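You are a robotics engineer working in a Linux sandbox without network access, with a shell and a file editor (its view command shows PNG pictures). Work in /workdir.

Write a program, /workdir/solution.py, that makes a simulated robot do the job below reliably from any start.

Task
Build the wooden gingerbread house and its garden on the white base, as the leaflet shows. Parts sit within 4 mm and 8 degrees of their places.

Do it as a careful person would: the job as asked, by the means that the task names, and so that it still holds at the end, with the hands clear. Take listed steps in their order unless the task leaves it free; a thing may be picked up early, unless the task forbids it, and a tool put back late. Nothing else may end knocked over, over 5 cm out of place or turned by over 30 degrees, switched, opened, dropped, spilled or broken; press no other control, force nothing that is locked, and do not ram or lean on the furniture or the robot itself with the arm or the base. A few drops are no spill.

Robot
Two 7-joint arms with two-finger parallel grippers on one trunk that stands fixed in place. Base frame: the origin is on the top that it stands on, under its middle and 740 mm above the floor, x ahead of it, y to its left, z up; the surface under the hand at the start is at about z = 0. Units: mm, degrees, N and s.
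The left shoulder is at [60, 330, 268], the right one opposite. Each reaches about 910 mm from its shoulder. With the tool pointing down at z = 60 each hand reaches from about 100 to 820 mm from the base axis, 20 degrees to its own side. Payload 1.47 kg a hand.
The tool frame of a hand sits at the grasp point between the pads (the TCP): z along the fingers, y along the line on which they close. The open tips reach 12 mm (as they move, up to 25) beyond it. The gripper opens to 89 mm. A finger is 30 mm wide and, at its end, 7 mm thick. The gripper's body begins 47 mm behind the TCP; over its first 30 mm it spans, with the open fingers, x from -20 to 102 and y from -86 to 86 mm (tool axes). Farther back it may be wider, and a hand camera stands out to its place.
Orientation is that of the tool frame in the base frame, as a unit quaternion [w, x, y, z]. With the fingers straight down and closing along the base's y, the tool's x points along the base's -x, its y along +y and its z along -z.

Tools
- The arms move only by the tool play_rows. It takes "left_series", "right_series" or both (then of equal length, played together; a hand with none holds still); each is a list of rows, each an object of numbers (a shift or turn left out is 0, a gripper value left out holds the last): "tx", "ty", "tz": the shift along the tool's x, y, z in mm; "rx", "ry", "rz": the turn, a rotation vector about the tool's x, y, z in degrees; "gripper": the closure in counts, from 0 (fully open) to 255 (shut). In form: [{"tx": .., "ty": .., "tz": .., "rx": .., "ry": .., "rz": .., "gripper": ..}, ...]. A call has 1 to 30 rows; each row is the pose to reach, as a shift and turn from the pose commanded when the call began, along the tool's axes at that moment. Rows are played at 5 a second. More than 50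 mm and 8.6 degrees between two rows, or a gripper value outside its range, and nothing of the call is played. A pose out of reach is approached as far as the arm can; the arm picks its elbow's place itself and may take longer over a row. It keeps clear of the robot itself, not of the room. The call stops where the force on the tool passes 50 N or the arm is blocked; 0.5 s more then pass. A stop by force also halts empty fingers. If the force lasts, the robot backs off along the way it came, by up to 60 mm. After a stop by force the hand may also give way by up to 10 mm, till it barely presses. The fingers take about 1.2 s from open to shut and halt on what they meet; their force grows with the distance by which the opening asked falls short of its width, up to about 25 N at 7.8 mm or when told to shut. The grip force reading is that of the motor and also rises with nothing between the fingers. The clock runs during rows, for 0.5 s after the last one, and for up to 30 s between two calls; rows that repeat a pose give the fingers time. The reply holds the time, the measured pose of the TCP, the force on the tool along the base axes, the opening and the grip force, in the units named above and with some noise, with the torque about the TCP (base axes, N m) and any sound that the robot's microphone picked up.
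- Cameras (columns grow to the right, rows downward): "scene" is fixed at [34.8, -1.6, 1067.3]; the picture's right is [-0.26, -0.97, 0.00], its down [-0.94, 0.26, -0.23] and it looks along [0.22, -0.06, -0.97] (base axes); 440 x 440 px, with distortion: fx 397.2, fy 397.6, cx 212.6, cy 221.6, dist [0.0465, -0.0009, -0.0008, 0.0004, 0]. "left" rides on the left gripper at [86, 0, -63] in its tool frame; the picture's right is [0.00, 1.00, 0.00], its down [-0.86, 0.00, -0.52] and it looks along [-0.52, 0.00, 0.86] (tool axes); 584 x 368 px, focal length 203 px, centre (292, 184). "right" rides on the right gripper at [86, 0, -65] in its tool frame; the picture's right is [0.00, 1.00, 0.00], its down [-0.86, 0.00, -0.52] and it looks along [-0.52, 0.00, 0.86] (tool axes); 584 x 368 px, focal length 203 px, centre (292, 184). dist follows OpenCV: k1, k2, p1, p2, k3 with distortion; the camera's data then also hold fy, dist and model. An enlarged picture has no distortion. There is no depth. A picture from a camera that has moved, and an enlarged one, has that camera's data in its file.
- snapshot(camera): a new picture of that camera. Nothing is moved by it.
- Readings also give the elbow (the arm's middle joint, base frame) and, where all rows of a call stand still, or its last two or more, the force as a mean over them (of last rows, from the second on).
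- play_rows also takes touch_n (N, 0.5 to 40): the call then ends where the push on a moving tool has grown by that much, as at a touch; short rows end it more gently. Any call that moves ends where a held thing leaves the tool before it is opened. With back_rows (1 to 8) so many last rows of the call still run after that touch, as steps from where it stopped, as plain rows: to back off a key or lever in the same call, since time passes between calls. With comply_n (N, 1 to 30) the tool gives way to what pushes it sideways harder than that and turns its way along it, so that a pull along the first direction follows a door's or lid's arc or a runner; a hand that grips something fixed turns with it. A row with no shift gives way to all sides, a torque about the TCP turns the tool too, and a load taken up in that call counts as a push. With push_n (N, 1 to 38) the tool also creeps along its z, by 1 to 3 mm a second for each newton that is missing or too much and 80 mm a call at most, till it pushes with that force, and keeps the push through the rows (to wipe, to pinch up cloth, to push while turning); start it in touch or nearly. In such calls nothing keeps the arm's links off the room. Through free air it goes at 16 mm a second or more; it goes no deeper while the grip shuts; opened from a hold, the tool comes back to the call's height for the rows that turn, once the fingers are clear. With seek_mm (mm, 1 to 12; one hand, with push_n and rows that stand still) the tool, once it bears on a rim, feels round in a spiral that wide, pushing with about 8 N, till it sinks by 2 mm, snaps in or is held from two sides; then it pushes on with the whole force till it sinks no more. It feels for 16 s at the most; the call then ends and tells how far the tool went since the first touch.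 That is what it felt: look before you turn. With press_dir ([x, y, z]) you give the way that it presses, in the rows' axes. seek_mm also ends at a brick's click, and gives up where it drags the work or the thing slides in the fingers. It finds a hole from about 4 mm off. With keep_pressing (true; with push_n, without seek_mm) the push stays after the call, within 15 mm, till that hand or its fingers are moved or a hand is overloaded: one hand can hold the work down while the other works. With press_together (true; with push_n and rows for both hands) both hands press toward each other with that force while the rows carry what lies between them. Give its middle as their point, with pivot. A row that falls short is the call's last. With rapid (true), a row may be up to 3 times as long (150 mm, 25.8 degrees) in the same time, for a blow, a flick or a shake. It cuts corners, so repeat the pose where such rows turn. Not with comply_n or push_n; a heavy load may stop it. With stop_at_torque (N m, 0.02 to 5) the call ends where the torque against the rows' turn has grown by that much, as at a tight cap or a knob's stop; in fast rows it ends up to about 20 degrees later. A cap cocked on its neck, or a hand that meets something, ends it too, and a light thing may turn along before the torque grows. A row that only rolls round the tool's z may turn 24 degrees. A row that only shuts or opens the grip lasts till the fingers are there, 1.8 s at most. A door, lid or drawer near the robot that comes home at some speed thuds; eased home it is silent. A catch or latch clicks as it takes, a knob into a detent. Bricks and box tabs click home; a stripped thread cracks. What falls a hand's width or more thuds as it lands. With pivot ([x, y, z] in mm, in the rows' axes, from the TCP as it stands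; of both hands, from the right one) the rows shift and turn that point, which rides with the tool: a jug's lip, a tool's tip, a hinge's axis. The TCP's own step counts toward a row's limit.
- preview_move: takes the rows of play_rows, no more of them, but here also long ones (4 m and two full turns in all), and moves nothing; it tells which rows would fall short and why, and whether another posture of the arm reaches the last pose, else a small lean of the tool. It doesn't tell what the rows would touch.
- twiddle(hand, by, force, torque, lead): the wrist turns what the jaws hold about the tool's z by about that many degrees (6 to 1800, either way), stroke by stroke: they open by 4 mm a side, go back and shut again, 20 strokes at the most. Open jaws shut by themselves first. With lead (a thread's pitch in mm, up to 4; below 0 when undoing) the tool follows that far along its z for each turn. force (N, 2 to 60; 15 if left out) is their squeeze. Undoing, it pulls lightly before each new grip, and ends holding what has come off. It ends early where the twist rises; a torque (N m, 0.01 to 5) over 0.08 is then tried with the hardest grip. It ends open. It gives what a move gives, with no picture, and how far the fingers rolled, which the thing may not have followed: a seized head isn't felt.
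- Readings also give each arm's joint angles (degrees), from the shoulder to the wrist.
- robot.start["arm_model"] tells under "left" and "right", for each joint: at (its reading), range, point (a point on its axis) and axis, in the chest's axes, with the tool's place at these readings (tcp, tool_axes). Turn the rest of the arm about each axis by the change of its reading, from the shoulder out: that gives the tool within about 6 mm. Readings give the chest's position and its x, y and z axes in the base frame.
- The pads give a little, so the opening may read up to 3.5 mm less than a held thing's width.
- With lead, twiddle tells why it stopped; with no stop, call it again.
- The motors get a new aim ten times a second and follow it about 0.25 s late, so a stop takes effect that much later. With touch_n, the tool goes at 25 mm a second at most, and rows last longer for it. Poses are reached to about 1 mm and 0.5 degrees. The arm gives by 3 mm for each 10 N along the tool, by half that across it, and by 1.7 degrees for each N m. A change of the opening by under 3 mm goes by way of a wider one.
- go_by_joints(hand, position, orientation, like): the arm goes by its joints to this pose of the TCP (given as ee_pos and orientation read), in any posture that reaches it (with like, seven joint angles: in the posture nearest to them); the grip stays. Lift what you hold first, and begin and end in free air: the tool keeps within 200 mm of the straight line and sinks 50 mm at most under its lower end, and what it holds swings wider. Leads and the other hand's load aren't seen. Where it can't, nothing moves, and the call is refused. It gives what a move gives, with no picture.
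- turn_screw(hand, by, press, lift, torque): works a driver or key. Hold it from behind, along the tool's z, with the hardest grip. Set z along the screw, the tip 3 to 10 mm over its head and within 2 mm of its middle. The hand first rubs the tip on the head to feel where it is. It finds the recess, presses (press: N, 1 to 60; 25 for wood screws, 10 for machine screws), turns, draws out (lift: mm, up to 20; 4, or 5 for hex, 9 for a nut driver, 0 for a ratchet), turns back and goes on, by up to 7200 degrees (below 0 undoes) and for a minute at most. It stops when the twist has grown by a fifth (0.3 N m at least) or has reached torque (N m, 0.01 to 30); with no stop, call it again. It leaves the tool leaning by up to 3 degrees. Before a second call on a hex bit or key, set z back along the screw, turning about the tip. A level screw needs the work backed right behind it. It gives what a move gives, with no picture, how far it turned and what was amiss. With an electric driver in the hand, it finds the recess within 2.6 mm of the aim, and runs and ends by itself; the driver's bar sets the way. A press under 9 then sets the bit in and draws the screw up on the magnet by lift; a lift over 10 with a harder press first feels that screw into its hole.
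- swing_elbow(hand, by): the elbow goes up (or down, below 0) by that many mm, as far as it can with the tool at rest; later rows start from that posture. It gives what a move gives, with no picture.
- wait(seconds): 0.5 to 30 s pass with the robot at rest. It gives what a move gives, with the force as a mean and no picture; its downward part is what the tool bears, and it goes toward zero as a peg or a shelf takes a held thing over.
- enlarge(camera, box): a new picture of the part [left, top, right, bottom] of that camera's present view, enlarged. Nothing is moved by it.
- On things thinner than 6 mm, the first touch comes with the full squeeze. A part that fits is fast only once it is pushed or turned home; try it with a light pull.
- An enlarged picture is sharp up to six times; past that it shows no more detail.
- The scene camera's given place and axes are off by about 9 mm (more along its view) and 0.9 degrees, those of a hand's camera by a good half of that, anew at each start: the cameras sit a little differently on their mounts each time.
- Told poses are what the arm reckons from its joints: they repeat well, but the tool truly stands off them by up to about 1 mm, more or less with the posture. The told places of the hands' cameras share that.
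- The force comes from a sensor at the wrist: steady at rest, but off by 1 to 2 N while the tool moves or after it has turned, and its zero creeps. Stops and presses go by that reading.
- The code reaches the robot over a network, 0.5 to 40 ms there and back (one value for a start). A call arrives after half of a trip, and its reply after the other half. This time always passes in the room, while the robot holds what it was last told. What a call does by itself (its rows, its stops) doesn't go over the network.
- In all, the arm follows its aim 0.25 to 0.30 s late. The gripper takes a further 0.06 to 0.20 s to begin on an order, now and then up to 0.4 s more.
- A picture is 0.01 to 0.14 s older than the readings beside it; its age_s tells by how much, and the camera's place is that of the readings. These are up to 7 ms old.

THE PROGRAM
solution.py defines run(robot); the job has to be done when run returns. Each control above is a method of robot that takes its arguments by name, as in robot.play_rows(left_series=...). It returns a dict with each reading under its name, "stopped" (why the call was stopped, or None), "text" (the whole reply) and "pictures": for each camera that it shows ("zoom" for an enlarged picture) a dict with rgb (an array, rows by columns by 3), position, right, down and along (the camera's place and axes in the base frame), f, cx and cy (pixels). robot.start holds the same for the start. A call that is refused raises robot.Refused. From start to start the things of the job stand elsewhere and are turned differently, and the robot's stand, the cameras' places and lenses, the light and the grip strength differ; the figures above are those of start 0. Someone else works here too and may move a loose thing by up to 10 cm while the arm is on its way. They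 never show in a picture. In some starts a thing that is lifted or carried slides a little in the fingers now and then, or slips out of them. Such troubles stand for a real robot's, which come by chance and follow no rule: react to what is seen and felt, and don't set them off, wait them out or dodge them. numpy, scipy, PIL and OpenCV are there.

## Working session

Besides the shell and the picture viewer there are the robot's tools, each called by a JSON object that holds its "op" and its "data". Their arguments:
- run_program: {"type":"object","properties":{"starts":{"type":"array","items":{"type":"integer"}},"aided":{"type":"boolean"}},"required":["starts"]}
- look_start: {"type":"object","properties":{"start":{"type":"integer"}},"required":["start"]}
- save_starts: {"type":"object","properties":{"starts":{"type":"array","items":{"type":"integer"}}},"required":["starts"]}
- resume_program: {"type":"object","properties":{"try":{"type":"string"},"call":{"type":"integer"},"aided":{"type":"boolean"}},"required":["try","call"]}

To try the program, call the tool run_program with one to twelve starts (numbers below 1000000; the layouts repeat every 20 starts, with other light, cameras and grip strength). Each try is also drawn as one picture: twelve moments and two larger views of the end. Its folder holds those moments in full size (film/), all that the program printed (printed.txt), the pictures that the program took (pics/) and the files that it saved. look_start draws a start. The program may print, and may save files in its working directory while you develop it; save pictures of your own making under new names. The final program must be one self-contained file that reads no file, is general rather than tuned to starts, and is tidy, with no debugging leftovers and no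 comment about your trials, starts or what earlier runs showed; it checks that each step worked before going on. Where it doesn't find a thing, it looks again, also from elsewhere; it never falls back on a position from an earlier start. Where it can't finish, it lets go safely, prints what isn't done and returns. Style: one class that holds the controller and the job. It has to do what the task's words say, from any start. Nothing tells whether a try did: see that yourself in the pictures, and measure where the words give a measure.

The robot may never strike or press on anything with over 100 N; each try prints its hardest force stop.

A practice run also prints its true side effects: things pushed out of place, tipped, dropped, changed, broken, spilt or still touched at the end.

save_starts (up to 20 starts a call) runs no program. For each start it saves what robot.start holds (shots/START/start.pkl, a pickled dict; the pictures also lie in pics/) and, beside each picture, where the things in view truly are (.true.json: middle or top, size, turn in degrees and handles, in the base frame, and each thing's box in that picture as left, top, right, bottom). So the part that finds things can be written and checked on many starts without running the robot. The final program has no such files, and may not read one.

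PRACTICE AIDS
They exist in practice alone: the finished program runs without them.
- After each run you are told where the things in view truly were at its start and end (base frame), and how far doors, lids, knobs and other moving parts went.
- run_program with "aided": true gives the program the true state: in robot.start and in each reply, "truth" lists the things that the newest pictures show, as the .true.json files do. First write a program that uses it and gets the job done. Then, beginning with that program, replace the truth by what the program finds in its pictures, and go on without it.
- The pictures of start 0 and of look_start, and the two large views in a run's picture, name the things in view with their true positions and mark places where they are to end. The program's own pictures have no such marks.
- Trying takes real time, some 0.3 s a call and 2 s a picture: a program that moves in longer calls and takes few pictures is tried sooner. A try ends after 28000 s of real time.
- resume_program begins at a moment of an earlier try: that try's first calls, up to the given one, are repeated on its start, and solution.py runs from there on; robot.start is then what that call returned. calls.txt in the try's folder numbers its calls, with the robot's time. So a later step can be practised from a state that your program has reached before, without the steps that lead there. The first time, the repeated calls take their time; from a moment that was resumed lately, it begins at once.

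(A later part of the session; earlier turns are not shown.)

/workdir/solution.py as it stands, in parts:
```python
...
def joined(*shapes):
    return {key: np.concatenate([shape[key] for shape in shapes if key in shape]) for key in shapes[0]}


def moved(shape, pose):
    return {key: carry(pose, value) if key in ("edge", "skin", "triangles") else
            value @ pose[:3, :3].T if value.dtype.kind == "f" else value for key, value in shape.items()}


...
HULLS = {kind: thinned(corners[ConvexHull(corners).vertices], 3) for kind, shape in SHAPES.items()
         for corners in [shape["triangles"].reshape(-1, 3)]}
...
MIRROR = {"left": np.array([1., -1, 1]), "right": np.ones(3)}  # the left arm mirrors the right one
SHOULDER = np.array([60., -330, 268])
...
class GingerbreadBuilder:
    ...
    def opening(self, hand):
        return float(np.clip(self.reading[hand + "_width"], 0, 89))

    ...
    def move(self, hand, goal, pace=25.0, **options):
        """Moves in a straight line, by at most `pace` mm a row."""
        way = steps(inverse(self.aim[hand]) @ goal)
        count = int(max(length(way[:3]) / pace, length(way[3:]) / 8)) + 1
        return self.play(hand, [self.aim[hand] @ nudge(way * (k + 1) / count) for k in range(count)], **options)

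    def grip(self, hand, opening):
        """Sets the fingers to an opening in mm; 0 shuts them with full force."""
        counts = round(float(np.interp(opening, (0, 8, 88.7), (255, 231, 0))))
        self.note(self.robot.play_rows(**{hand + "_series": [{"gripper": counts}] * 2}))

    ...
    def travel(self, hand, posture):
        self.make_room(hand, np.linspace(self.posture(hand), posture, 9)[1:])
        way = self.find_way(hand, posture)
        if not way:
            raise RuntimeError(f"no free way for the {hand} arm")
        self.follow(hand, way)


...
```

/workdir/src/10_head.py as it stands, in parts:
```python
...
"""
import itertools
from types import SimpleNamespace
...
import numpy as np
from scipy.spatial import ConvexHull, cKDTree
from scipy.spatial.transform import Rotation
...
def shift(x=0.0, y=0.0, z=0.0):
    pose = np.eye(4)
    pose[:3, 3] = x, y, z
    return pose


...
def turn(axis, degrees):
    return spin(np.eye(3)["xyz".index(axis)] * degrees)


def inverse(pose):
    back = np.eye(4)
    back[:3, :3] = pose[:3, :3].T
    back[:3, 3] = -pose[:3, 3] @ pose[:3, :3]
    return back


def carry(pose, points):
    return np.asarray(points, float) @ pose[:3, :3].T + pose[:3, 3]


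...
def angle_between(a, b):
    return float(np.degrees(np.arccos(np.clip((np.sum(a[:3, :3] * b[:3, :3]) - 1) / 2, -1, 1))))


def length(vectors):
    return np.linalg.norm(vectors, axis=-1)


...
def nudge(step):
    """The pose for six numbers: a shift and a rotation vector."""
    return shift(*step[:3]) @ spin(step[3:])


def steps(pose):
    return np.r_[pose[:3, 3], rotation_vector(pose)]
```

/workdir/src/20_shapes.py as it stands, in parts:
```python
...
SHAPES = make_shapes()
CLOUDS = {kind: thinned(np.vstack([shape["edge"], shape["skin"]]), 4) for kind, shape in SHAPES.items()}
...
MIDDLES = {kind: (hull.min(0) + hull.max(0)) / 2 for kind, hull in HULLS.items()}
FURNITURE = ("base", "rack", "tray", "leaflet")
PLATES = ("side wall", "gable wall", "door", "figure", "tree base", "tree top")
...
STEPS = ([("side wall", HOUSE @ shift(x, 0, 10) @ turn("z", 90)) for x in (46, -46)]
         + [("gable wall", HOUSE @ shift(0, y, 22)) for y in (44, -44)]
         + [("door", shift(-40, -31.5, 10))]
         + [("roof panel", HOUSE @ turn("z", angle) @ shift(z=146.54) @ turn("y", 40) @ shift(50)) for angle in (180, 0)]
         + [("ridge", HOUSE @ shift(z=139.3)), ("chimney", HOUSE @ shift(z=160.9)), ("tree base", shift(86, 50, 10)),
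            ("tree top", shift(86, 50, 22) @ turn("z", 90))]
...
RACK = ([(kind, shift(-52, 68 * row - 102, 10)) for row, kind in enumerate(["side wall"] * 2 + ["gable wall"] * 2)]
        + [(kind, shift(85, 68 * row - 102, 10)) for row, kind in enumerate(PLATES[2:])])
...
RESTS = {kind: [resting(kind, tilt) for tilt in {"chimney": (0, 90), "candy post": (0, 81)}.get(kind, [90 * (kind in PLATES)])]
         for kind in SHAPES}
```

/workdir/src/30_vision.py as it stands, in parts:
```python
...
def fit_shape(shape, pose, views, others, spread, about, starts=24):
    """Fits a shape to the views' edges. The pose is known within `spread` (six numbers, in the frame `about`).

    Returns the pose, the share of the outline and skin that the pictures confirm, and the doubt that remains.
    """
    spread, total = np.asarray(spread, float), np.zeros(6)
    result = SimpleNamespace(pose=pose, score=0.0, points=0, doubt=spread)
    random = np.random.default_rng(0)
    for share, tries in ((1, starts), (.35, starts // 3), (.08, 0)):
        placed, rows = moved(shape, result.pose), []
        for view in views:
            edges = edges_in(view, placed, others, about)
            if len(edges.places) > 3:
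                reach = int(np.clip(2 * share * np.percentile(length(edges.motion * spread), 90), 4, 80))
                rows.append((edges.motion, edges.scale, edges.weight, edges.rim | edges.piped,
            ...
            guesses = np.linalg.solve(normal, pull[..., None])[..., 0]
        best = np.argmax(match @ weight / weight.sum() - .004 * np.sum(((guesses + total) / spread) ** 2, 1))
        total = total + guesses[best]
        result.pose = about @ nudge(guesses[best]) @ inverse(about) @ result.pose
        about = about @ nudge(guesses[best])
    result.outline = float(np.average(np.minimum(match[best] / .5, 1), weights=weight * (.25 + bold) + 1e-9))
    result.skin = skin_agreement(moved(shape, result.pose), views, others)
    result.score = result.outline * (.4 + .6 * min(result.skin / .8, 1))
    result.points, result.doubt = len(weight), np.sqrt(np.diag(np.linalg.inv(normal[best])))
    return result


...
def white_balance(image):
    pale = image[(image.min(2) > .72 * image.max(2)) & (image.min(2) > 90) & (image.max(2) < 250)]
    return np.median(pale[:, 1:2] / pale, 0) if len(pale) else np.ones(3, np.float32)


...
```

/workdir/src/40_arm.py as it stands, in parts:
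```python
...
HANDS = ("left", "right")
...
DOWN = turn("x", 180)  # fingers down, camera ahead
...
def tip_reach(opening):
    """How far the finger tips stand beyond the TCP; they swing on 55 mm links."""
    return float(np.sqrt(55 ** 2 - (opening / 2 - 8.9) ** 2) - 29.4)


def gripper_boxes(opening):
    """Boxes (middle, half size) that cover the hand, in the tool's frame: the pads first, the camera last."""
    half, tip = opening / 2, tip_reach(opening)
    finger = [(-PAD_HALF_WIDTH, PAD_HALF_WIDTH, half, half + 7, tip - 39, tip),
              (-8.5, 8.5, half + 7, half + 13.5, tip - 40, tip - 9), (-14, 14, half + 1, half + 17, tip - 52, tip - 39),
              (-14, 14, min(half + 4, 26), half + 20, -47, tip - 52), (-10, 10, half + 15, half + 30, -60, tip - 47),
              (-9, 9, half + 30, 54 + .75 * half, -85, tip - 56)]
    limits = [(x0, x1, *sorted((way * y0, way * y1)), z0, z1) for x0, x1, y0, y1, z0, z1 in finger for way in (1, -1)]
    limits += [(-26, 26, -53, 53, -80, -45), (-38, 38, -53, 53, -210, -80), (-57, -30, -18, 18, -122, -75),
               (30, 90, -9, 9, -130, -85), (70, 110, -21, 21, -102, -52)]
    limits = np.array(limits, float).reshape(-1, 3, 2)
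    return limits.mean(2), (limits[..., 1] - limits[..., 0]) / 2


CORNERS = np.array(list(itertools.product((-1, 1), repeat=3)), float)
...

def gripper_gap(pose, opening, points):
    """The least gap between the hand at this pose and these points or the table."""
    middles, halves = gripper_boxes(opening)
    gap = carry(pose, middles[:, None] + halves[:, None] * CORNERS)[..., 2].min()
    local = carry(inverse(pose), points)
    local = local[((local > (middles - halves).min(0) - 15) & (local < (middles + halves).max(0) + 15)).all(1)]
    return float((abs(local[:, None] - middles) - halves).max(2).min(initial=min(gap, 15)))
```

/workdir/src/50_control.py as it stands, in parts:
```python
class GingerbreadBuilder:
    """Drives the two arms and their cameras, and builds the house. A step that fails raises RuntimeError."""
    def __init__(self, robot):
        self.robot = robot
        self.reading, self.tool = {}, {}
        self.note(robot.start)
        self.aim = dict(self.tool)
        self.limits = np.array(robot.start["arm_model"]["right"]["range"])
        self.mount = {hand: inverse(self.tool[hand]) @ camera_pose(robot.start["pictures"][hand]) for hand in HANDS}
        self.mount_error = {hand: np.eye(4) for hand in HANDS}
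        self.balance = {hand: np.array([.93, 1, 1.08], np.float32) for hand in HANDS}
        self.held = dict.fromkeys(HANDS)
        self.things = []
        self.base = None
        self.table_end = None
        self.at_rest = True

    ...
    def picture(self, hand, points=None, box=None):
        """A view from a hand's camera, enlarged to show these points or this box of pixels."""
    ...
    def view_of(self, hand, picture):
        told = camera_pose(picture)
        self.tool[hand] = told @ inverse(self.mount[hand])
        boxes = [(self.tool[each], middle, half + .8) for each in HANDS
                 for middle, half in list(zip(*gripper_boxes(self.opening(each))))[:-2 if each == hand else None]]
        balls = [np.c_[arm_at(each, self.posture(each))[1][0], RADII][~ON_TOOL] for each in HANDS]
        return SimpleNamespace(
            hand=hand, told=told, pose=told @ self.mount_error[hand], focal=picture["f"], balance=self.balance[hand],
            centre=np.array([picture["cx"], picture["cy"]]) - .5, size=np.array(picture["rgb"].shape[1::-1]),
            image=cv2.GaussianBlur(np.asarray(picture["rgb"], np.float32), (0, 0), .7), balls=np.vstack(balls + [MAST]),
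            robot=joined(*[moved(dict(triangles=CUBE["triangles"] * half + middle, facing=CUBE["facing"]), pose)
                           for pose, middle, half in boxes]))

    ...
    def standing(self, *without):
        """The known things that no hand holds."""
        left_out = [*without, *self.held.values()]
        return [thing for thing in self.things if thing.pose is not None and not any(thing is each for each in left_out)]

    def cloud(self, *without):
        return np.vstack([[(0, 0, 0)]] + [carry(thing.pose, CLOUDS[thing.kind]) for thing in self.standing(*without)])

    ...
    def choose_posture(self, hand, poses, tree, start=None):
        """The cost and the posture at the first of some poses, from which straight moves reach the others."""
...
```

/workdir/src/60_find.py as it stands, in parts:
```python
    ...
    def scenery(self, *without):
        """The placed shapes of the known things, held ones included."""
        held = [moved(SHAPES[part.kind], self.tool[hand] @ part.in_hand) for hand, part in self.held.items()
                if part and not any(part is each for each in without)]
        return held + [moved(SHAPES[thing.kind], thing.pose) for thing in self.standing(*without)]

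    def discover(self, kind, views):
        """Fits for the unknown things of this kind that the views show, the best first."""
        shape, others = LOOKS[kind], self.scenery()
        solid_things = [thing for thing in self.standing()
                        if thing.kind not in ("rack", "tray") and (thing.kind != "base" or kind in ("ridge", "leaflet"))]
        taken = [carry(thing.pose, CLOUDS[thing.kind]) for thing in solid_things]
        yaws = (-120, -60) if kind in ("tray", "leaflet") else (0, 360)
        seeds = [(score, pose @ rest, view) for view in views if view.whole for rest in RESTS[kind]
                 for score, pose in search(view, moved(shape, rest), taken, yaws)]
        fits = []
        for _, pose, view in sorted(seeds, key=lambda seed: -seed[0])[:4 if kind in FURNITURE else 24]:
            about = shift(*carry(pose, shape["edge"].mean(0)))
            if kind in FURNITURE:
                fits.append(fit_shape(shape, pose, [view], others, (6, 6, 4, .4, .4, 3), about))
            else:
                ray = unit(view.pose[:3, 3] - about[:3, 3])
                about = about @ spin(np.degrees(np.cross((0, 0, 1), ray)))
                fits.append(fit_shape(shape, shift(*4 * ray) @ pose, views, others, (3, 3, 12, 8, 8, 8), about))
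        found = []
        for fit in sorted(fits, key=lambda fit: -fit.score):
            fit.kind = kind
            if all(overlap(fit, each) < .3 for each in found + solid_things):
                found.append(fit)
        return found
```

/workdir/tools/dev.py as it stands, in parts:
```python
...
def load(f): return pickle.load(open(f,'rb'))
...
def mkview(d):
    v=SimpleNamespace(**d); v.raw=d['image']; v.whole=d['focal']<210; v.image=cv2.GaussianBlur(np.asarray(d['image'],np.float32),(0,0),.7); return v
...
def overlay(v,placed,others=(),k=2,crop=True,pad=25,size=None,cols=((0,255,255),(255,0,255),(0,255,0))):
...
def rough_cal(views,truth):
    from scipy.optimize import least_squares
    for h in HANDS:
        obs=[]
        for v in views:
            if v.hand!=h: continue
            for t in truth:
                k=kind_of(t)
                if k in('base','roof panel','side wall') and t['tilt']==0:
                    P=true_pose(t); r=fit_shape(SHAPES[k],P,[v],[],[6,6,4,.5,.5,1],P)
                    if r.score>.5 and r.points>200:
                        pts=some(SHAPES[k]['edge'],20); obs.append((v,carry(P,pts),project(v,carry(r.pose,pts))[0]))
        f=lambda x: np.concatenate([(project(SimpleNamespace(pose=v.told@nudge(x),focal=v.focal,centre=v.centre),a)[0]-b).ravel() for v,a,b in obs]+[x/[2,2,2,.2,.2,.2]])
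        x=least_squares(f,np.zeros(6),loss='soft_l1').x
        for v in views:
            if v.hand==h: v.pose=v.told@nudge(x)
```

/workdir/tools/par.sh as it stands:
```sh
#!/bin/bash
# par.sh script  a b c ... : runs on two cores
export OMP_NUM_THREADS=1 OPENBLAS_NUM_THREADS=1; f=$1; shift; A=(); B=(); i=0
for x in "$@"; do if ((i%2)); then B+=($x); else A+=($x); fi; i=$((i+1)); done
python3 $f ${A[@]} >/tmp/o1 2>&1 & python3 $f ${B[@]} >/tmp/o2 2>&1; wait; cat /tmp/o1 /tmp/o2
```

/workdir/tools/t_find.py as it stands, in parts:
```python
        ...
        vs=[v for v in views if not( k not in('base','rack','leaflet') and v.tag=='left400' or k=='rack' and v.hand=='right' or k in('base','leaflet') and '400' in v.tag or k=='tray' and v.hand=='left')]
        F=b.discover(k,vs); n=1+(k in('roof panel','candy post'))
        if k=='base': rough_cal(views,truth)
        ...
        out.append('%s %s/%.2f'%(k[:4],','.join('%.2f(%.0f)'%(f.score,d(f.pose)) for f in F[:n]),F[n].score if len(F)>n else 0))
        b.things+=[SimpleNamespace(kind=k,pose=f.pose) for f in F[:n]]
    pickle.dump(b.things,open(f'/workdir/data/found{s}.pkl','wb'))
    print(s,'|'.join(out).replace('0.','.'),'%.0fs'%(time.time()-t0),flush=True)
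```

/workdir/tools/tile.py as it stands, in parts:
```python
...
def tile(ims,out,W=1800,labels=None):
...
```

View /workdir/v/a.png

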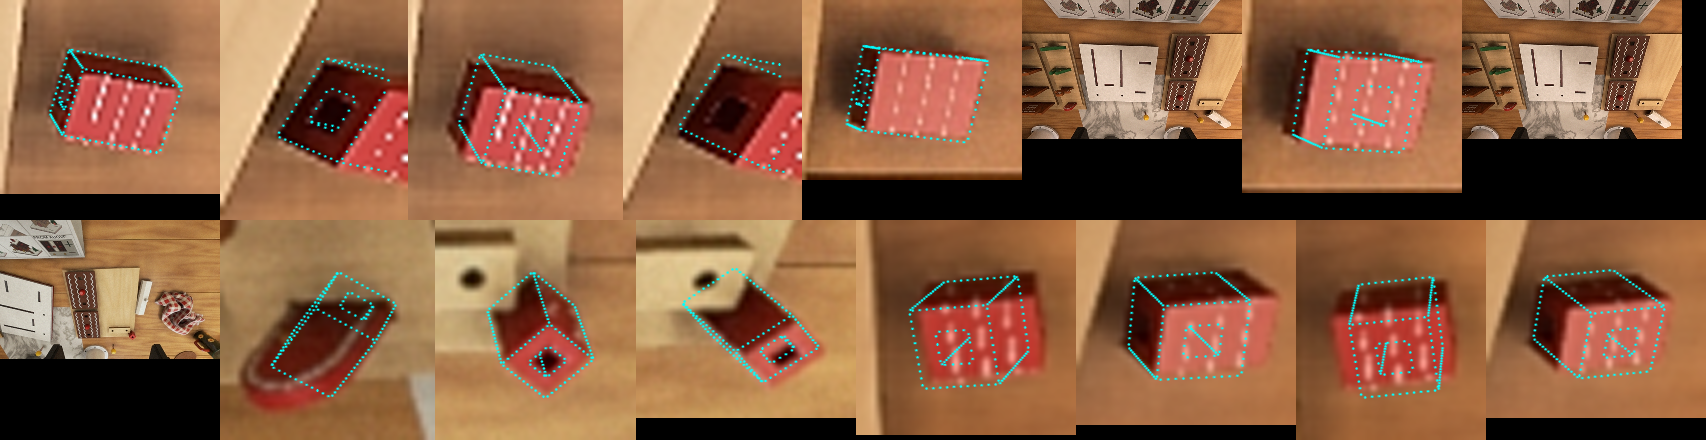

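```bash
cd /workdir && python3 - <<'E'
p='src/20_shapes.py'; s=open(p).read()
s=s.rstrip('\n')+'''
SYMMETRIES = {kind: [turn("z", angle) for angle in range(0, 360, 360 if kind in FURNITURE else 180)] for kind in SHAPES}
SYMMETRIES["candy post"] = [turn("z", angle) for angle in range(0, 360, 30)]
SYMMETRIES["chimney"] = [turn("z", angle) @ flip for flip in (np.eye(4), shift(z=32) @ turn("x", 180)) for angle in range(0, 360, 90)]


def nearest_twin(kind, pose, like):
    """Of the poses in which a thing looks the same, the one that is turned most like another."""
    if kind == "candy post":
        relative = inverse(pose) @ like
        return pose @ turn("z", np.degrees(np.arctan2(relative[1, 0] - relative[0, 1], relative[0, 0] + relative[1, 1])))
    return min((pose @ twin for twin in SYMMETRIES[kind]), key=lambda each: angle_between(each, like))


def misfit(kind, pose, goal):
    """How far a thing is from a goal, in mm and in degrees."""
    pose = nearest_twin(kind, pose, goal)
    return np.array([length(carry(pose, MIDDLES[kind]) - carry(goal, MIDDLES[kind])), angle_between(pose, goal)])


'''
open(p,'w').write(s)
p='src/30_vision.py'; s=open(p).read()
s=s.replace("points=0, doubt=spread)","outline=0.0, skin=0.0, points=0, doubt=np.diag(spread ** 2))").replace("np.sqrt(np.diag(np.linalg.inv(normal[best])))","np.linalg.inv(normal[best])")
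open(p,'w').write(s)
p='src/40_arm.py'; s=open(p).read()
a=s.index('def gripper_gap')
s=s[:a]+'''def gripper_gap(pose, opening, points):
    """The least gap between the hand at this pose and these points or the table. All but the pads get a margin."""
    middles, halves = gripper_boxes(opening)
    halves = halves + 2 * (np.arange(len(halves)) > 1)[:, None]
    gap = carry(pose, middles[:, None] + halves[:, None] * CORNERS)[..., 2].min()
    local = carry(inverse(pose), points)
    local = local[((local > (middles - halves).min(0) - 10) & (local < (middles + halves).max(0) + 10)).all(1)]
    return float((abs(local[:, None] - middles) - halves).max(2).min(initial=min(gap, 10)))


# How each part is held: the height of the point between the pads, how far the tips may pass it, the width there,
# the directions in which the fingers may close, and the greatest tilt of the tool.
GRIPS = {"side wall": (74, 12, 8, [0], 30), "gable wall": (106, 12, 8, [0], 30), "door": (38, 9, 34, [90], 45),
         "figure": (67, 12, 8, [0], 30), "tree base": (54, 12, 8, [0], 30), "tree top": (68, 10.5, 8, [0], 30),
         "roof panel": (13, 4.6, 19.2, range(0, 180, 30), 30), "ridge": (6, 3.6, 36, [90], 45),
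         "chimney": (19, 11, 22, [0], 60), "candy post": (48.5, 10, 21.7, [0], 60)}


def grasps_of(kind):
    """Ways to hold a part: for each direction of the tool, a list of (cost, the tool's pose on the part), the best first."""
    height, depth, width, headings, steepest = GRIPS[kind]
    directions = []
    for heading, tilt in itertools.product(headings, range(-steepest, steepest + 1, 15)):
        options = [(1.5 * abs(tilt) + 2 * abs(aside) + 4 * (depth - inset), shift(z=height) @ turn("z", heading)
                    @ turn("y", tilt) @ DOWN @ shift(aside, 0, inset - tip_reach(width)))
                   for aside in (0, 6, -6, 10, -10) for inset in (depth, depth * .55, depth - 3.2) if inset > 0]
        options = [each for each in options if gripper_gap(shift(z=500) @ each[1], width + 8, CLOUDS[kind] + (0, 0, 500)) > 1.2]
        directions += [sorted(options, key=lambda option: option[0])] * bool(options)
    return sorted(directions, key=lambda options: options[0][0])


'''
s=s.replace('def gripper_boxes(opening):','@functools.lru_cache\ndef gripper_boxes(opening):')
open(p,'w').write(s)
p='src/10_head.py'; s=open(p).read()
s=s.replace('import itertools','import functools\nimport itertools'); open(p,'w').write(s)
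p='src/50_control.py'; s=open(p).read()
s=s.replace('self.table_end = None','self.left_limit = 495.0').replace('self.table_end','self.left_limit')
s=s.replace('hand=hand, told=told,','hand=hand, whole=picture["f"] < 1.01 * self.robot.start["pictures"][hand]["f"], told=told,')
open(p,'w').write(s)
p='src/60_find.py'; s=open(p).read()
s=s.replace('''        solid_things = [thing for thing in self.standing()
                        if thing.kind not in ("rack", "tray") and (thing.kind != "base" or kind in ("ridge", "leaflet"))]
''','''        floors = () if kind in FURNITURE else ("rack", "tray") if kind == "ridge" else ("rack", "tray", "base")
        solid_things = [thing for thing in self.standing() if thing.kind not in floors]
''')
open(p,'w').write(s)
E
cat > src/70_plan.py <<'E'
    # ------------------------------------------------------------ planning

    def station(self, hand, kind, pose, grasp, scene, placing):
        """The best way to reach a grasp on a part at this pose, or at one that looks the same; None if there is none."""
        best = None
        for index, twin in enumerate(SYMMETRIES[kind]):
            tool = pose @ twin @ grasp
            if tool[2, 2] > -.35:
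                continue
            gaps = {spare: min(gripper_gap(tool @ shift(z=-back), GRIPS[kind][2] + spare, scene.near) for back in (0, 35))
                    for spare in ([7] if placing else [20, 9])}
            spare = max(gaps, key=lambda each: min(gaps[each], 4))
            if gaps[spare] < 1.2:
                continue
            if placing:
                hover = pose @ twin @ shift(z=SEATS[kind][0] + HOVER) @ grasp
                poses = [shift(z=30) @ hover @ shift(z=-30), tool, tool @ shift(z=-55)]
            else:
                poses = [tool @ shift(z=-STAND_OFF), tool, shift(z=LIFT) @ tool]
            key = hand, index, grasp[:3, :3].tobytes()
            if key not in scene.costs:
                scene.costs[key] = self.choose_posture(hand, poses, scene.tree)[0]
            cost = scene.costs[key] / 3 + 10 * max(5 - gaps[spare], 0) + 10 * (spare == 9) + 40 * (1 + tool[2, 2])
            if cost < (best.cost if best else np.inf):
                best = SimpleNamespace(cost=cost, pose=pose @ twin, poses=poses, opening=GRIPS[kind][2] + spare)
        return best

    def scene_at(self, pose, part):
        points = self.cloud(part)
        return SimpleNamespace(near=points[length(points - pose[:3, 3]) < 260], tree=cKDTree(points), costs={})

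    def plan(self, part, goal, hands=HANDS):
        """The hand and the grasp that take a part to a goal most easily, or None."""
        pose, best = part.pose, None
        if part.kind == "candy post":
            pose = pose @ turn("z", np.degrees(np.arctan2(pose[2, 1], pose[2, 0])))
        source, target = self.scene_at(pose, part), self.scene_at(goal, part)
        for options, hand in itertools.product(grasps_of(part.kind), hands):
            for cost, grasp in options:
                if best and cost > best.cost - 10:
                    break
                place = self.station(hand, part.kind, goal, grasp, target, True)
                pick = place and self.station(hand, part.kind, pose, grasp, source, False)
                if pick and cost + pick.cost + place.cost < (best.cost if best else np.inf):
                    best = SimpleNamespace(cost=cost + pick.cost + place.cost, hand=hand, part=part, grasp=grasp, pick=pick, place=place)
        return best

E
cat > src/45_seats.py <<'E'
# How each part goes home: the length of its way from the first touch, and the play that it has there.
SEATS = {"side wall": (12, .3), "gable wall": (76, 2), "door": (12, .3), "figure": (12, .3), "tree base": (12, .3),
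         "tree top": (54, 2), "roof panel": (14, 1), "ridge": (15, 4), "chimney": (17, .6), "candy post": (12, 1.2)}
HOVER, STAND_OFF, LIFT = 14, 75, 45


E
cat > tools/t_plan.py <<'E'
exec(open('/workdir/tools/dev.py').read())
for s in map(int,sys.argv[1:]):
    b=GingerbreadBuilder(SimpleNamespace(start=load(f'/workdir/shots/{s}/start.pkl')))
    b.things=load(f'/workdir/data/found{s}.pkl'); base,rack=b.things[:2]; out=[]; t0=time.time()
    for t in b.things[:4]: t.pose=shift(*t.pose[:2,3])@turn('z',np.degrees(np.arctan2(t.pose[1,0],t.pose[0,0])))
    b.things+=[SimpleNamespace(kind=k,pose=rack.pose@P) for k,P in RACK]
    b.left_limit=max(495,rack.pose[1,3]+250); done=[]
    for k,G in STEPS:
        ps=[b.plan(t,base.pose@G) for t in b.things if t.kind==k and not any(t is d for d in done)]
        ok=[p for p in ps if p]
        if not ok:
            t=[t for t in b.things if t.kind==k and not any(t is d for d in done)][0]; out.append(k[:4].upper()+' NONE')
        else:
            p=min(ok,key=lambda p:p.cost); t=p.part
            out.append('%s %s%.0f:%.0f'%(k[:2],p.hand[0].upper(),np.degrees(np.arccos(min(-p.grasp[2,2],1))),p.cost))
        t.pose=base.pose@G; done.append(t)
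    print(s,' '.join(out),'%.0fs'%(time.time()-t0),flush=True)
E
python3 - <<'E'
p='/workdir/tools/t_find.py'; s=open(p).read()
s=s.replace("    pickle.dump(b.things,","    pickle.dump([t for t in b.things if t.kind not in PLATES],").replace("for f in F[:n]]\n","for f in F[:n]]\n        if k=='rack': b.things+=[SimpleNamespace(kind=q,pose=F[0].pose@P) for q,P in RACK]\n")
s=s.replace("n=1+(k in('roof panel','candy post'))","n=1+(k in('roof panel','candy post')); F[:n]=[b.polish(f,vs) for f in F[:n]]")
open(p,'w').write(s)
p='/workdir/src/60_find.py'; s=open(p).read()
s+='''    def polish(self, fit, views):
        """A small part may lie otherwise than it first seemed: tries all its resting poses about the same middle."""
        kind, middle, others, tried = fit.kind, carry(fit.pose, MIDDLES[fit.kind]), self.scenery(), []
        for rest, yaw in itertools.product(RESTS[kind] * (len(RESTS[kind]) > 1), range(0, 360, 30)):
            pose = turn("z", yaw) @ rest
            pivot = (0, 0, 49) if kind == "candy post" else MIDDLES[kind]
            pose = shift(*carry(fit.pose, pivot) - carry(pose, pivot)) @ pose
            if all(misfit(kind, pose, each)[1] > 10 for each in tried):
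                tried.append(pose)
                other = fit_shape(SHAPES[kind], pose, views, others, (4, 4, 6, 6, 6, 12), shift(*middle))
                other.kind = kind
                fit = max(fit, other, key=lambda each: each.score)
        return fit

'''
open(p,'w').write(s)
E
tools/par.sh tools/t_find.py $(seq 0 19) | sort -n | sed 's/base[^|]*|rack[^|]*|//; s/leaf[^|]*|//'
```

```text
0 tray .46(-1)/.29|roof .79(1),.77(1)/.16|ridg .82(1)/.39|cand .62(2),.37(1)/.14|chim .75(1)/.37 35s
1 tray .38(-1)/.35|roof .82(0),.70(1)/.31|ridg .68(1)/.43|cand .59(2),.47(1)/.23|chim .66(1)/.42 36s
2 tray .49(656)/.49|roof .74(1),.66(1)/.09|ridg .58(2)/.40|cand .42(4),.39(3)/.14|chim .68(2)/.26 36s
3 tray .72(-1)/.00|roof .86(1),.78(1)/.12|ridg .67(0)/.49|cand .56(0),.48(1)/.16|chim .58(0)/.34 36s
4 tray .40(-1)/.25|roof .55(3),.52(2)/.14|ridg .50(1)/.49|cand .54(0),.47(0)/.13|chim .48(3)/.26 31s
5 tray .71(-1)/.43|roof .70(1),.57(1)/.14|ridg .64(1)/.37|cand .48(0),.47(2)/.18|chim .45(2)/.32 38s
6 tray .40(-1)/.26|roof .81(1),.79(1)/.13|ridg .72(1)/.43|cand .60(2),.40(1)/.22|chim .63(1)/.30 34s
7 tray .49(-1)/.15|roof .65(1),.61(1)/.29|ridg .68(3)/.41|cand .42(2),.35(3)/.16|chim .74(3)/.30 32s
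8 tray .42(120)/.41|roof .82(0),.73(1)/.30|ridg .54(11)/.43|cand .62(9),.34(3)/.15|chim .76(5)/.34 36s
9 tray .62(629)/.53|roof .77(1),.69(3)/.15|ridg .77(0)/.45|cand .47(4),.38(1)/.21|chim .69(1)/.29 41s
10 tray .63(-1)/.34|roof .87(1),.79(1)/.39|ridg .75(1)/.52|cand .49(1),.44(24)/.25|chim .77(1)/.32 39s
11 tray .43(-1)/.34|roof .71(1),.66(2)/.13|ridg .69(4)/.35|cand .49(0),.32(3)/.20|chim .68(5)/.35 41s
12 tray .70(-1)/.24|roof .73(0),.63(2)/.29|ridg .64(1)/.49|cand .39(2),.35(3)/.15|chim .50(8)/.35 37s
13 tray .59(-1)/.26|roof .77(0),.75(1)/.39|ridg .73(2)/.40|cand .37(2),.35(2)/.14|chim .73(1)/.40 31s
14 tray .48(-1)/.40|roof .58(2),.52(1)/.11|ridg .51(3)/.26|cand .49(4),.34(1)/.12|chim .52(1)/.28 36s
15 tray .58(-1)/.26|roof .67(1),.63(0)/.33|ridg .68(12)/.34|cand .42(10),.29(2)/.21|chim .57(1)/.38 38s
16 tray .38(-1)/.35|roof .75(2),.52(0)/.16|ridg .62(1)/.34|cand .41(1),.39(1)/.15|chim .59(2)/.32 38s
17 tray .66(-1)/.31|roof .84(0),.79(1)/.33|ridg .55(4)/.31|cand .44(3),.38(4)/.17|chim .68(2)/.44 35s
18 tray .37(-1)/.35|roof .60(2),.59(2)/.12|ridg .56(2)/.40|cand .60(1),.36(3)/.15|chim .66(0)/.27 37s
19 tray .60(-1)/.36|roof .72(1),.68(1)/.15|ridg .77(2)/.41|cand .50(2),.45(3)/.16|chim .51(1)/.33 35s
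```

```bash
cd /workdir && tools/par.sh tools/t_plan.py $(seq 0 19) | sort -n
```

```text
0 si R0:17 si R0:64 ga L0:25 ga L0:26 do R30:172 ro R0:33 ro L15:67 ri R0:32 ch R0:18 tr R0:25 tr R0:38 ca R0:43 ca R15:49 fi R0:29 31s
1 si R0:20 si R0:67 ga L0:25 ga R0:30 do R30:287 ro R30:110 ro R0:37 ri R15:146 ch R0:23 tr L0:20 tr R0:34 ca R0:66 CAND NONE fi R0:25 100s
2 si L0:37 si L0:118 ga L15:69 ga L0:40 DOOR NONE ro L0:53 ro L0:40 RIDG NONE ch L0:27 tr L0:24 tr L0:45 CAND NONE ca L0:45 fi L0:20 83s
3 si L0:31 si L0:66 ga L0:50 ga L0:30 do R30:188 ro L0:42 ro L0:42 ri R0:37 ch R0:21 tr L0:24 tr L0:33 ca R0:41 ca R0:48 fi L0:24 37s
4 si L0:39 si L0:68 ga L0:27 ga L0:25 do R30:233 ro R30:112 ro R0:41 ri R0:30 ch L0:33 tr L0:21 tr R0:36 ca L0:41 ca L0:40 fi L0:22 33s
5 si L0:39 si L0:68 ga L0:26 ga L0:25 do R30:211 ro L15:104 ro L0:50 ri R0:44 ch R0:29 tr L0:20 tr L0:38 ca L0:41 ca L15:46 fi R0:20 40s
6 si R15:46 si L0:76 ga L0:36 ga L0:32 do R30:175 ro L0:47 ro L0:56 ri R0:33 ch R0:26 tr R0:26 tr L0:46 ca R0:37 ca R0:43 fi R0:28 35s
7 si R0:17 si R30:148 ga L0:37 ga L0:28 DOOR NONE ro R30:152 ro L0:33 RIDG NONE ch R30:183 tr R0:22 tr R0:30 ca L30:99 ca R15:74 fi R0:21 78s
8 si R0:16 si R0:64 ga L0:24 ga L0:29 do R30:169 ro L0:41 ro L15:69 ri R0:61 CHIM NONE tr L0:20 tr L0:32 ca R15:43 ca R15:53 fi R0:36 44s
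9 si L0:21 si L0:64 ga L0:24 ga L0:29 do R30:168 ro L0:37 ro L0:43 ri L0:30 CHIM NONE tr L0:43 tr L15:63 ca R0:36 ca R15:49 fi L0:22 33s
10 si R0:16 SIDE NONE ga R0:36 ga L0:31 do R30:306 ROOF NONE ro L0:36 ri R0:53 ch R30:170 tr R0:21 tr L0:35 ca R0:77 ca R15:84 fi R0:19 66s
11 si L0:36 si L0:69 ga L0:24 ga L0:26 do R30:192 ro L0:40 ro L0:32 ri R0:46 ch R0:36 tr R0:27 tr L0:36 ca L0:40 ca L0:43 fi R0:29 23s
12 si R0:20 si R0:66 ga L0:23 ga L0:34 do R30:191 ro L0:47 ro L15:59 ri R30:170 ch R0:24 tr L0:35 tr R0:36 ca L0:39 ca L15:55 fi L0:25 45s
13 si R0:17 si R0:64 ga R0:23 ga R0:33 DOOR NONE ro R0:30 ro L0:63 RIDG NONE ch L15:136 tr L0:20 tr L0:32 ca R0:38 ca R15:56 fi R0:38 46s
14 si L0:18 si L0:68 ga L0:23 ga L0:25 do R30:223 ro R0:52 ro L0:38 ri R0:39 ch R0:17 tr L0:17 tr L0:35 ca L0:42 ca L0:44 fi L0:21 31s
15 si R0:18 si R0:64 ga R0:28 ga L0:26 do R30:325 ro R30:113 ro R0:34 ri R0:36 ch R0:36 tr L0:24 tr L0:32 ca L15:73 ca L15:90 fi R0:22 79s
16 si L0:53 si L0:68 ga L0:24 ga L0:27 do R30:206 ro L0:36 ro L0:53 ri L0:31 ch R30:161 tr L0:21 tr L0:31 ca R0:38 ca L0:70 fi R0:42 46s
17 si R0:18 si R0:63 ga R0:24 ga L0:23 DOOR NONE ro L30:113 ro L15:59 ri R0:33 ch R0:23 tr R0:25 tr R0:38 ca R0:67 ca R15:60 fi R0:22 44s
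18 si R0:38 si L0:74 ga L0:27 ga L0:26 DOOR NONE ro R0:30 ro L15:114 ri R0:34 ch R0:17 TREE NONE TREE NONE ca L0:57 ca R0:90 fi R0:35 58s
19 si R15:49 si L0:68 ga L0:28 ga L0:28 do R30:205 ro R30:105 ro R0:30 ri R0:30 ch R0:17 tr R0:19 tr L0:44 ca L15:44 ca R0:49 fi L0:24 28s
```

```bash
cd /workdir
cat >> src/60_find.py <<'E'
    def add(self, kind, pose):
        self.things.append(SimpleNamespace(kind=kind, pose=pose, in_hand=None, goal=None))
        return self.things[-1]

    def go(self, hand, *poses):
        """Goes by the joints to the first pose, in a posture from which straight moves reach the others."""
        posture = self.choose_posture(hand, poses, cKDTree(self.cloud()))[1]
        if posture is None:
            raise RuntimeError(f"the {hand} arm doesn't reach there")
        self.travel(hand, posture)

    def overview(self, hand, x, y, height=360):
        self.go(hand, shift(x, y, height) @ DOWN)
        return [self.picture(hand)] + [self.picture(hand, box=[left, top, left + 260, top + 164])
                                       for left in (32, 292) for top in (0, 150)]

    def calibrate(self, hand):
        """Finds how the camera sits on the hand, from views of the base, which lies flat on the table."""
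        sightings, (x, y) = [], self.base.pose[:2, 3]
        heading = np.degrees(np.arctan2(y - SHOULDER[1] * MIRROR[hand][1], x - SHOULDER[0]))
        for yaw in (-135, -45, 45, 135):
            try:
                self.go(hand, shift(x, y, 230) @ turn("z", heading + yaw) @ DOWN)
            except RuntimeError:
                continue
            view = self.picture(hand, carry(self.base.pose, HULLS["base"] * 1.1))
            fit = fit_shape(SHAPES["base"], self.base.pose, [view], [], (9, 9, 6, .6, .6, 1.5), self.base.pose)
            fit = fit_shape(SHAPES["base"], fit.pose, [view], [], (2, 2, 3, .6, .6, .5), fit.pose)
            SHOW("cal", [view], "base", fit)  #dev
            if fit.score > .5:
                weight = np.linalg.inv(np.linalg.cholesky(fit.doubt + np.diag([.1, .1, .1, .04, .04, .04]) ** 2))
                sightings.append((view.told, inverse(view.pose) @ fit.pose, weight))

        def base_pose(guess):
            return flat(self.base.pose) @ shift(*guess[6:8]) @ turn("z", guess[8])

        def misses(guess):
            return np.concatenate([weight @ steps(inverse(base_pose(guess)) @ told @ nudge(guess[:6]) @ seen)
                                   for told, seen, weight in sightings] + [guess[:6] / (4, 4, 4, .4, .4, .4)])

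        solution = least_squares(misses, np.zeros(9))
        LOG("cal", hand, len(sightings), solution.x, abs(solution.fun).max())  #dev
        if len(sightings) < 2 or abs(solution.fun).max() > 6:
            raise RuntimeError("the views of the base don't agree")
        self.mount_error[hand], self.base.pose = nudge(solution.x[:6]), base_pose(solution.x)

    def survey(self):
        right = self.overview("right", 400, -400) + self.overview("right", 400, -110)
        self.balance["right"][:] = white_balance(right[5].image)
        self.base = self.add("base", flat(self.discover("base", right[5:])[0].pose))
        self.add("leaflet", flat(self.discover("leaflet", right[5:])[0].pose))
        self.calibrate("right")
        left = self.overview("left", 400, 330) + self.overview("left", 400, 40)
        self.balance["left"][:] = white_balance(left[5].image)
        self.calibrate("left")
        for view in right + left:
            view.pose = view.told @ self.mount_error[view.hand]
        KEEP("survey", right + left)  #dev
        rack = self.add("rack", flat(self.discover("rack", left)[0].pose))
        self.left_limit = max(self.left_limit, rack.pose[1, 3] + 250)
        for kind, pose in RACK:
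            self.add(kind, rack.pose @ pose)
        self.add("tray", flat(self.discover("tray", right)[0].pose))
        for kind in ("roof panel", "ridge", "candy post", "chimney"):
            for fit in self.discover(kind, right + left[5:])[:sum(each == kind for each, _ in STEPS)]:
                self.add(kind, self.polish(fit, right + left[5:]).pose)
                LOG(kind, fit.score, self.things[-1].pose[:3, 3])  #dev

E
cat > src/80_job.py <<'E'
    # ------------------------------------------------------------ measuring

    def look_at(self, hand, thing, spread, views=None):
        """Fits a thing anew in a close view, or in the given ones."""
        pose = self.tool[hand] @ thing.in_hand if self.held[hand] is thing else thing.pose
        hull = MIDDLES[thing.kind] + (HULLS[thing.kind] - MIDDLES[thing.kind]) * 1.1
        views = views or [self.picture(hand, carry(pose, hull))]
        pose = self.tool[hand] @ thing.in_hand if self.held[hand] is thing else thing.pose
        about = shift(*carry(pose, (0, 0, GRIPS[thing.kind][0])))
        about[:3, :3] = (self.tool[hand] if self.held[hand] is thing else pose)[:3, :3]
        fit = fit_shape(SHAPES[thing.kind], pose, views, self.scenery(thing), spread, about)
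        SHOW("held" if self.held[hand] is thing else "look", views, thing.kind, fit, self.scenery(thing), pose, about)  #dev
        return fit

    def built(self):
        return [self.base] + [thing for thing in self.standing() if thing.goal is not None]

    def find_site(self, hand, anchors, views):
        """Measures where the base and what is built on it stand, by these of their things."""
        shape = joined(*[moved(SHAPES[thing.kind], inverse(self.base.pose) @ thing.pose) for thing in anchors])
        about = shift(*np.mean([thing.pose[:3, 3] for thing in anchors], 0) - self.base.pose[:3, 3]) @ self.base.pose
        fit = fit_shape(shape, self.base.pose, views, self.scenery(*anchors), (2.5, 2.5, 1.5, .3, .3, .8), about)
        SHOW("site", views, shape, fit, self.scenery(*anchors), self.base.pose, about)  #dev
        if fit.score < .4:
            raise RuntimeError("the base isn't where it was")
        change = fit.pose @ inverse(self.base.pose)
        for thing in self.built():
            thing.pose = change @ thing.pose

    # ------------------------------------------------------------ picking and placing

    def pick(self, plan):
        hand, part = plan.hand, plan.part
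        self.grip(hand, plan.pick.opening + 30)
        self.go(hand, *plan.pick.poses)
        part.pose = plan.pick.pose
        spread = (3, 3, 1, .7, .3, 1) if part.kind in PLATES else (4, 4, 4, 4, 4, 4)
        fit = self.look_at(hand, part, spread)
        if fit.score < .3:
            raise RuntimeError(f"the {part.kind} isn't where it was")
        part.pose = fit.pose
        self.grip(hand, plan.pick.opening)
        self.move(hand, part.pose @ plan.grasp @ shift(z=-40))
        part.pose = self.look_at(hand, part, np.minimum(spread, 1.5)).pose
        self.move(hand, part.pose @ plan.grasp @ shift(z=-36))
        if self.move(hand, part.pose @ plan.grasp, 3, touch_n=5):
            raise RuntimeError(f"the hand met something on its way to the {part.kind}")
        self.grip(hand, 0)
        self.rest()
        LOG("grasp", steps(inverse(self.aim[hand]) @ self.tool[hand]), STATE(self, hand))  #dev
        if abs(self.opening(hand) - GRIPS[part.kind][2]) > 3.5:
            raise RuntimeError(f"the fingers didn't get hold of the {part.kind}")
        part.in_hand, self.held[hand] = inverse(self.tool[hand]) @ part.pose, part
        self.move(hand, shift(z=16) @ self.aim[hand], 4)
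        self.move(hand, shift(z=LIFT - 16) @ self.aim[hand], 15)
        part.in_hand = inverse(self.tool[hand]) @ self.look_at(hand, part, (1.5, .7, 1.5, .6, 2, .6)).pose

    def bring(self, hand, pose):
        """Moves to a pose as exactly as the arm's friction lets it."""
        offset = np.zeros(6)
        for _ in range(4):
            self.move(hand, pose @ nudge(offset), 5)
            self.rest()
            miss = steps(inverse(pose) @ self.tool[hand])
            LOG("bring", offset, miss)  #dev
            if length(miss[:3]) < .15:
                break
            offset[:3] -= miss[:3]

    def seat(self, hand, part, goal):
        way, play = SEATS[part.kind]
        grasp = inverse(part.in_hand)

        def height():
            return (inverse(goal) @ self.tool[hand] @ part.in_hand)[2, 3]

        for x, y in [(0, 0), (0, 1), (0, -1), (1, 0), (-1, 0), (1, 1), (-1, 1), (-1, -1), (1, -1)]:
            aim = goal @ shift(1.4 * play * x, 1.4 * play * y)
            self.bring(hand, aim @ shift(z=way + 2) @ grasp)
            stopped = self.move(hand, shift(*goal[:3, 2] * -5) @ self.aim[hand], .5, touch_n=3)
            LOG("peck", x, y, bool(stopped), steps(inverse(goal) @ self.tool[hand] @ part.in_hand), STATE(self, hand))  #dev
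            if not stopped:
                stopped = self.move(hand, shift(*goal[:3, 2] * -(height() + 2)) @ self.aim[hand], max(way / 28, .8), touch_n=5)
                LOG("home", bool(stopped), steps(inverse(goal) @ self.tool[hand] @ part.in_hand), STATE(self, hand))  #dev
                if height() < 2:
                    return
            self.move(hand, shift(*goal[:3, 2] * (way + 4 - height())) @ self.aim[hand], 4)
        raise RuntimeError(f"the {part.kind} doesn't go in")

    def place(self, plan, goal):
        hand, part = plan.hand, plan.part
        self.go(hand, *plan.place.poses)
        twin = inverse(self.base.pose) @ nearest_twin(part.kind, self.base.pose @ goal, plan.place.pose)
        self.move(hand, self.base.pose @ twin @ shift(z=SEATS[part.kind][0] + HOVER) @ inverse(part.in_hand), 15)
        views = [self.picture(hand, carry(self.base.pose, HULLS["base"])),
                 self.picture(hand, np.vstack([carry(self.tool[hand] @ part.in_hand, HULLS[part.kind]),
                                               carry(self.base.pose @ twin, HULLS[part.kind])]))]
        anchors = ([self.base] if SEATS[part.kind][0] == 12 else
                   [thing for thing in self.built() if thing.kind == "ridge" or part.kind != "chimney"])
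        self.find_site(hand, anchors, views)
        part.in_hand = inverse(self.tool[hand]) @ self.look_at(hand, part, (1.5, .7, 1.5, .6, 2, .6), views[1:]).pose
        SAVE(self, "hover")  #dev
        self.seat(hand, part, self.base.pose @ twin)
        part.pose, part.goal, self.held[hand] = self.tool[hand] @ part.in_hand, goal, None
        self.grip(hand, plan.place.opening)
        self.move(hand, self.aim[hand] @ shift(z=-55), 10)
        self.grip(hand, 60)
        views = [self.picture(hand, carry(self.base.pose, HULLS["base"]))]
        self.find_site(hand, anchors, views)
        part.pose = self.look_at(hand, part, (1.5, 1.5, 1.5, 1.5, 1.5, 1.5)).pose
        print(part.kind, misfit(part.kind, part.pose, self.base.pose @ goal).round(1))

    def build(self):
        if not self.things:
            self.survey()
        for kind, goal in STEPS[len(self.built()) - 1:]:
            SAVE(self, "step")  #dev
            plans = [self.plan(part, self.base.pose @ goal) for part in self.standing() if part.kind == kind and part.goal is None]
            plan = min(filter(None, plans), key=lambda each: each.cost)
            LOG("=====", kind, plan.hand, plan.cost, steps(plan.grasp))  #dev
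            self.pick(plan)
            self.place(plan, goal)


E
cat > src/90_run.py <<'E'
def run(robot):
    GingerbreadBuilder(robot).build()
E
python3 - <<'E'
p='/workdir/src/10_head.py'; s=open(p).read()
s=s.replace('from scipy.spatial import','from scipy.optimize import least_squares\nfrom scipy.spatial import',1)
s+='''def flat(pose):
    """The pose laid flat on the table."""
    return shift(*pose[:2, 3]) @ turn("z", np.degrees(np.arctan2(pose[1, 0], pose[0, 0])))


'''
open(p,'w').write(s)
E
cat > tools/hooks.py <<'E'


# ======== dev hooks
import pickle,os,time,traceback
np.set_printoptions(suppress=True,precision=2,linewidth=200)
DEV=SimpleNamespace(calls=0,n=0,time=0,t0=time.time())
def _f(x): return '%.2f'%x if isinstance(x,(float,np.floating)) else '['+' '.join('%.2f'%v for v in x.ravel())+']' if isinstance(x,np.ndarray) else str(x)
def LOG(*a):
    with open('log.txt','a') as f: f.write('%d %.0fs '%(DEV.calls,DEV.time)+' '.join(map(_f,a))+'\n')
def STATE(b,h): return 'F%s M%s w%.1f'%(b.reading[h+'_force'],b.reading[h+'_moment'],b.reading[h+'_width'])
def _pack(v): return dict(vars(v),image=v.raw,raw=None)
def KEEP(name,views,**k): pickle.dump(([_pack(v) for v in views],k),open(name+'.pkl','wb'))
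def SHOW(tag,views,shape,fit,others=(),prior=None,about=None):
    DEV.n+=1; name=shape if isinstance(shape,str) else 'site'; sh=SHAPES[shape] if isinstance(shape,str) else shape
    LOG('#%d'%DEV.n,tag,name,'%.2f(%.2f %.2f) n%d'%(fit.score,fit.outline,fit.skin,fit.points),'' if prior is None else steps(inverse(about)@fit.pose@inverse(prior)@about))
    b=DEV.b
    KEEP('f%03d'%DEV.n,views,tag=tag,name=name,shape=None if isinstance(shape,str) else sh,pose=fit.pose,prior=prior,about=about,doubt=fit.doubt,tool=dict(b.tool),
         things=[(t.kind,t.pose) for t in b.standing()]+[(p.kind,b.tool[h]@p.in_hand) for h,p in b.held.items() if p])
def SAVE(b,tag):
    LOG('save',tag); pickle.dump({k:v for k,v in vars(b).items() if k not in('robot','reading','view_of')},open('state%d.pkl'%DEV.calls,'wb'))
class Spy:
    def __init__(s,r): s._r=r; s.start=r.start; s.Refused=r.Refused
    def __getattr__(s,n):
        def call(**k):
            DEV.calls+=1; r=getattr(s._r,n)(**k); DEV.time=r.get('time',DEV.time)
            if r.get('stopped') and 'touch_n' not in k: LOG('STOP',n,r['stopped'][:100])
            snd=[l for l in r['text'].split('\n') if 'sound' in l.lower() or 'thud' in l]
            if snd: LOG('SOUND',snd,[x for x in r if x not in s.start])
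            if r.get('truth'): DEV.truth=r['truth']
            return r
        return call
def run(robot):
    spy=Spy(robot)
    if RESUME:
        spy.start=dict(pickle.load(open(os.path.dirname(RESUME)+'/start.pkl','rb')))
    pickle.dump(spy.start,open('start.pkl','wb'))
    b=DEV.b=GingerbreadBuilder(spy); vo=b.view_of
    def view_of(h,p):
        v=vo(h,p); v.raw=np.asarray(p['rgb'],np.uint8); return v
    b.view_of=view_of
    if RESUME:
        vars(b).update(pickle.load(open(RESUME,'rb'))); DEV.calls=int(RESUME.split('state')[-1][:-4]); b.at_rest=False; b.rest()
    try: globals().get('experiment',GingerbreadBuilder.build)(b)
    except Exception: print(traceback.format_exc()[-700:]); LOG('CRASH',traceback.format_exc())
    LOG('end, real %.0f s'%(time.time()-DEV.t0))
E
cat > tools/build.sh <<'E'
#!/bin/bash
# build.sh final | dev [state.pkl] [experiment.py]
cd /workdir
if [ "$1" = final ]; then cat src/*.py | grep -v '#dev$' > solution.py
else cat src/*.py tools/hooks.py $3 > solution.py; echo "RESUME='${2:+/workdir/$2}'" >> solution.py; fi
python3 -m py_compile solution.py
E
chmod +x tools/build.sh; cat >> tools/dev.py <<'E'
def LOG(*a): pass
SHOW=KEEP=SAVE=STATE=LOG
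def record(run,n):
    vs,k=load(f'/workdir/runs/{run}/f{n:03d}.pkl'); k=SimpleNamespace(**k); k.views=[mkview(d) for d in vs]
    k.shape=SHAPES[k.name] if k.shape is None else k.shape
    k.others=[moved(SHAPES[q],P) for q,P in k.things if not ((q==k.name or k.name=='site' and q=='base') and length((P-k.pose)[:3,3])<15)]
    return k
E
cat > tools/show.py <<'E'
exec(open('/workdir/tools/dev.py').read())
run=sys.argv[1]; size=int(sys.argv[2]); ims=[]; lab=[]
for n in map(int,sys.argv[3:]):
    k=record(run,n)
    for v in k.views[-2:]: ims.append(overlay(v,[moved(k.shape,k.pose)],k.others,size=size,crop=False)); lab.append(f'{n} {k.tag} {k.name}')
tile(ims,'/workdir/v/a.png',labels=lab)
E
tools/build.sh dev
```

```text
(no output)
```

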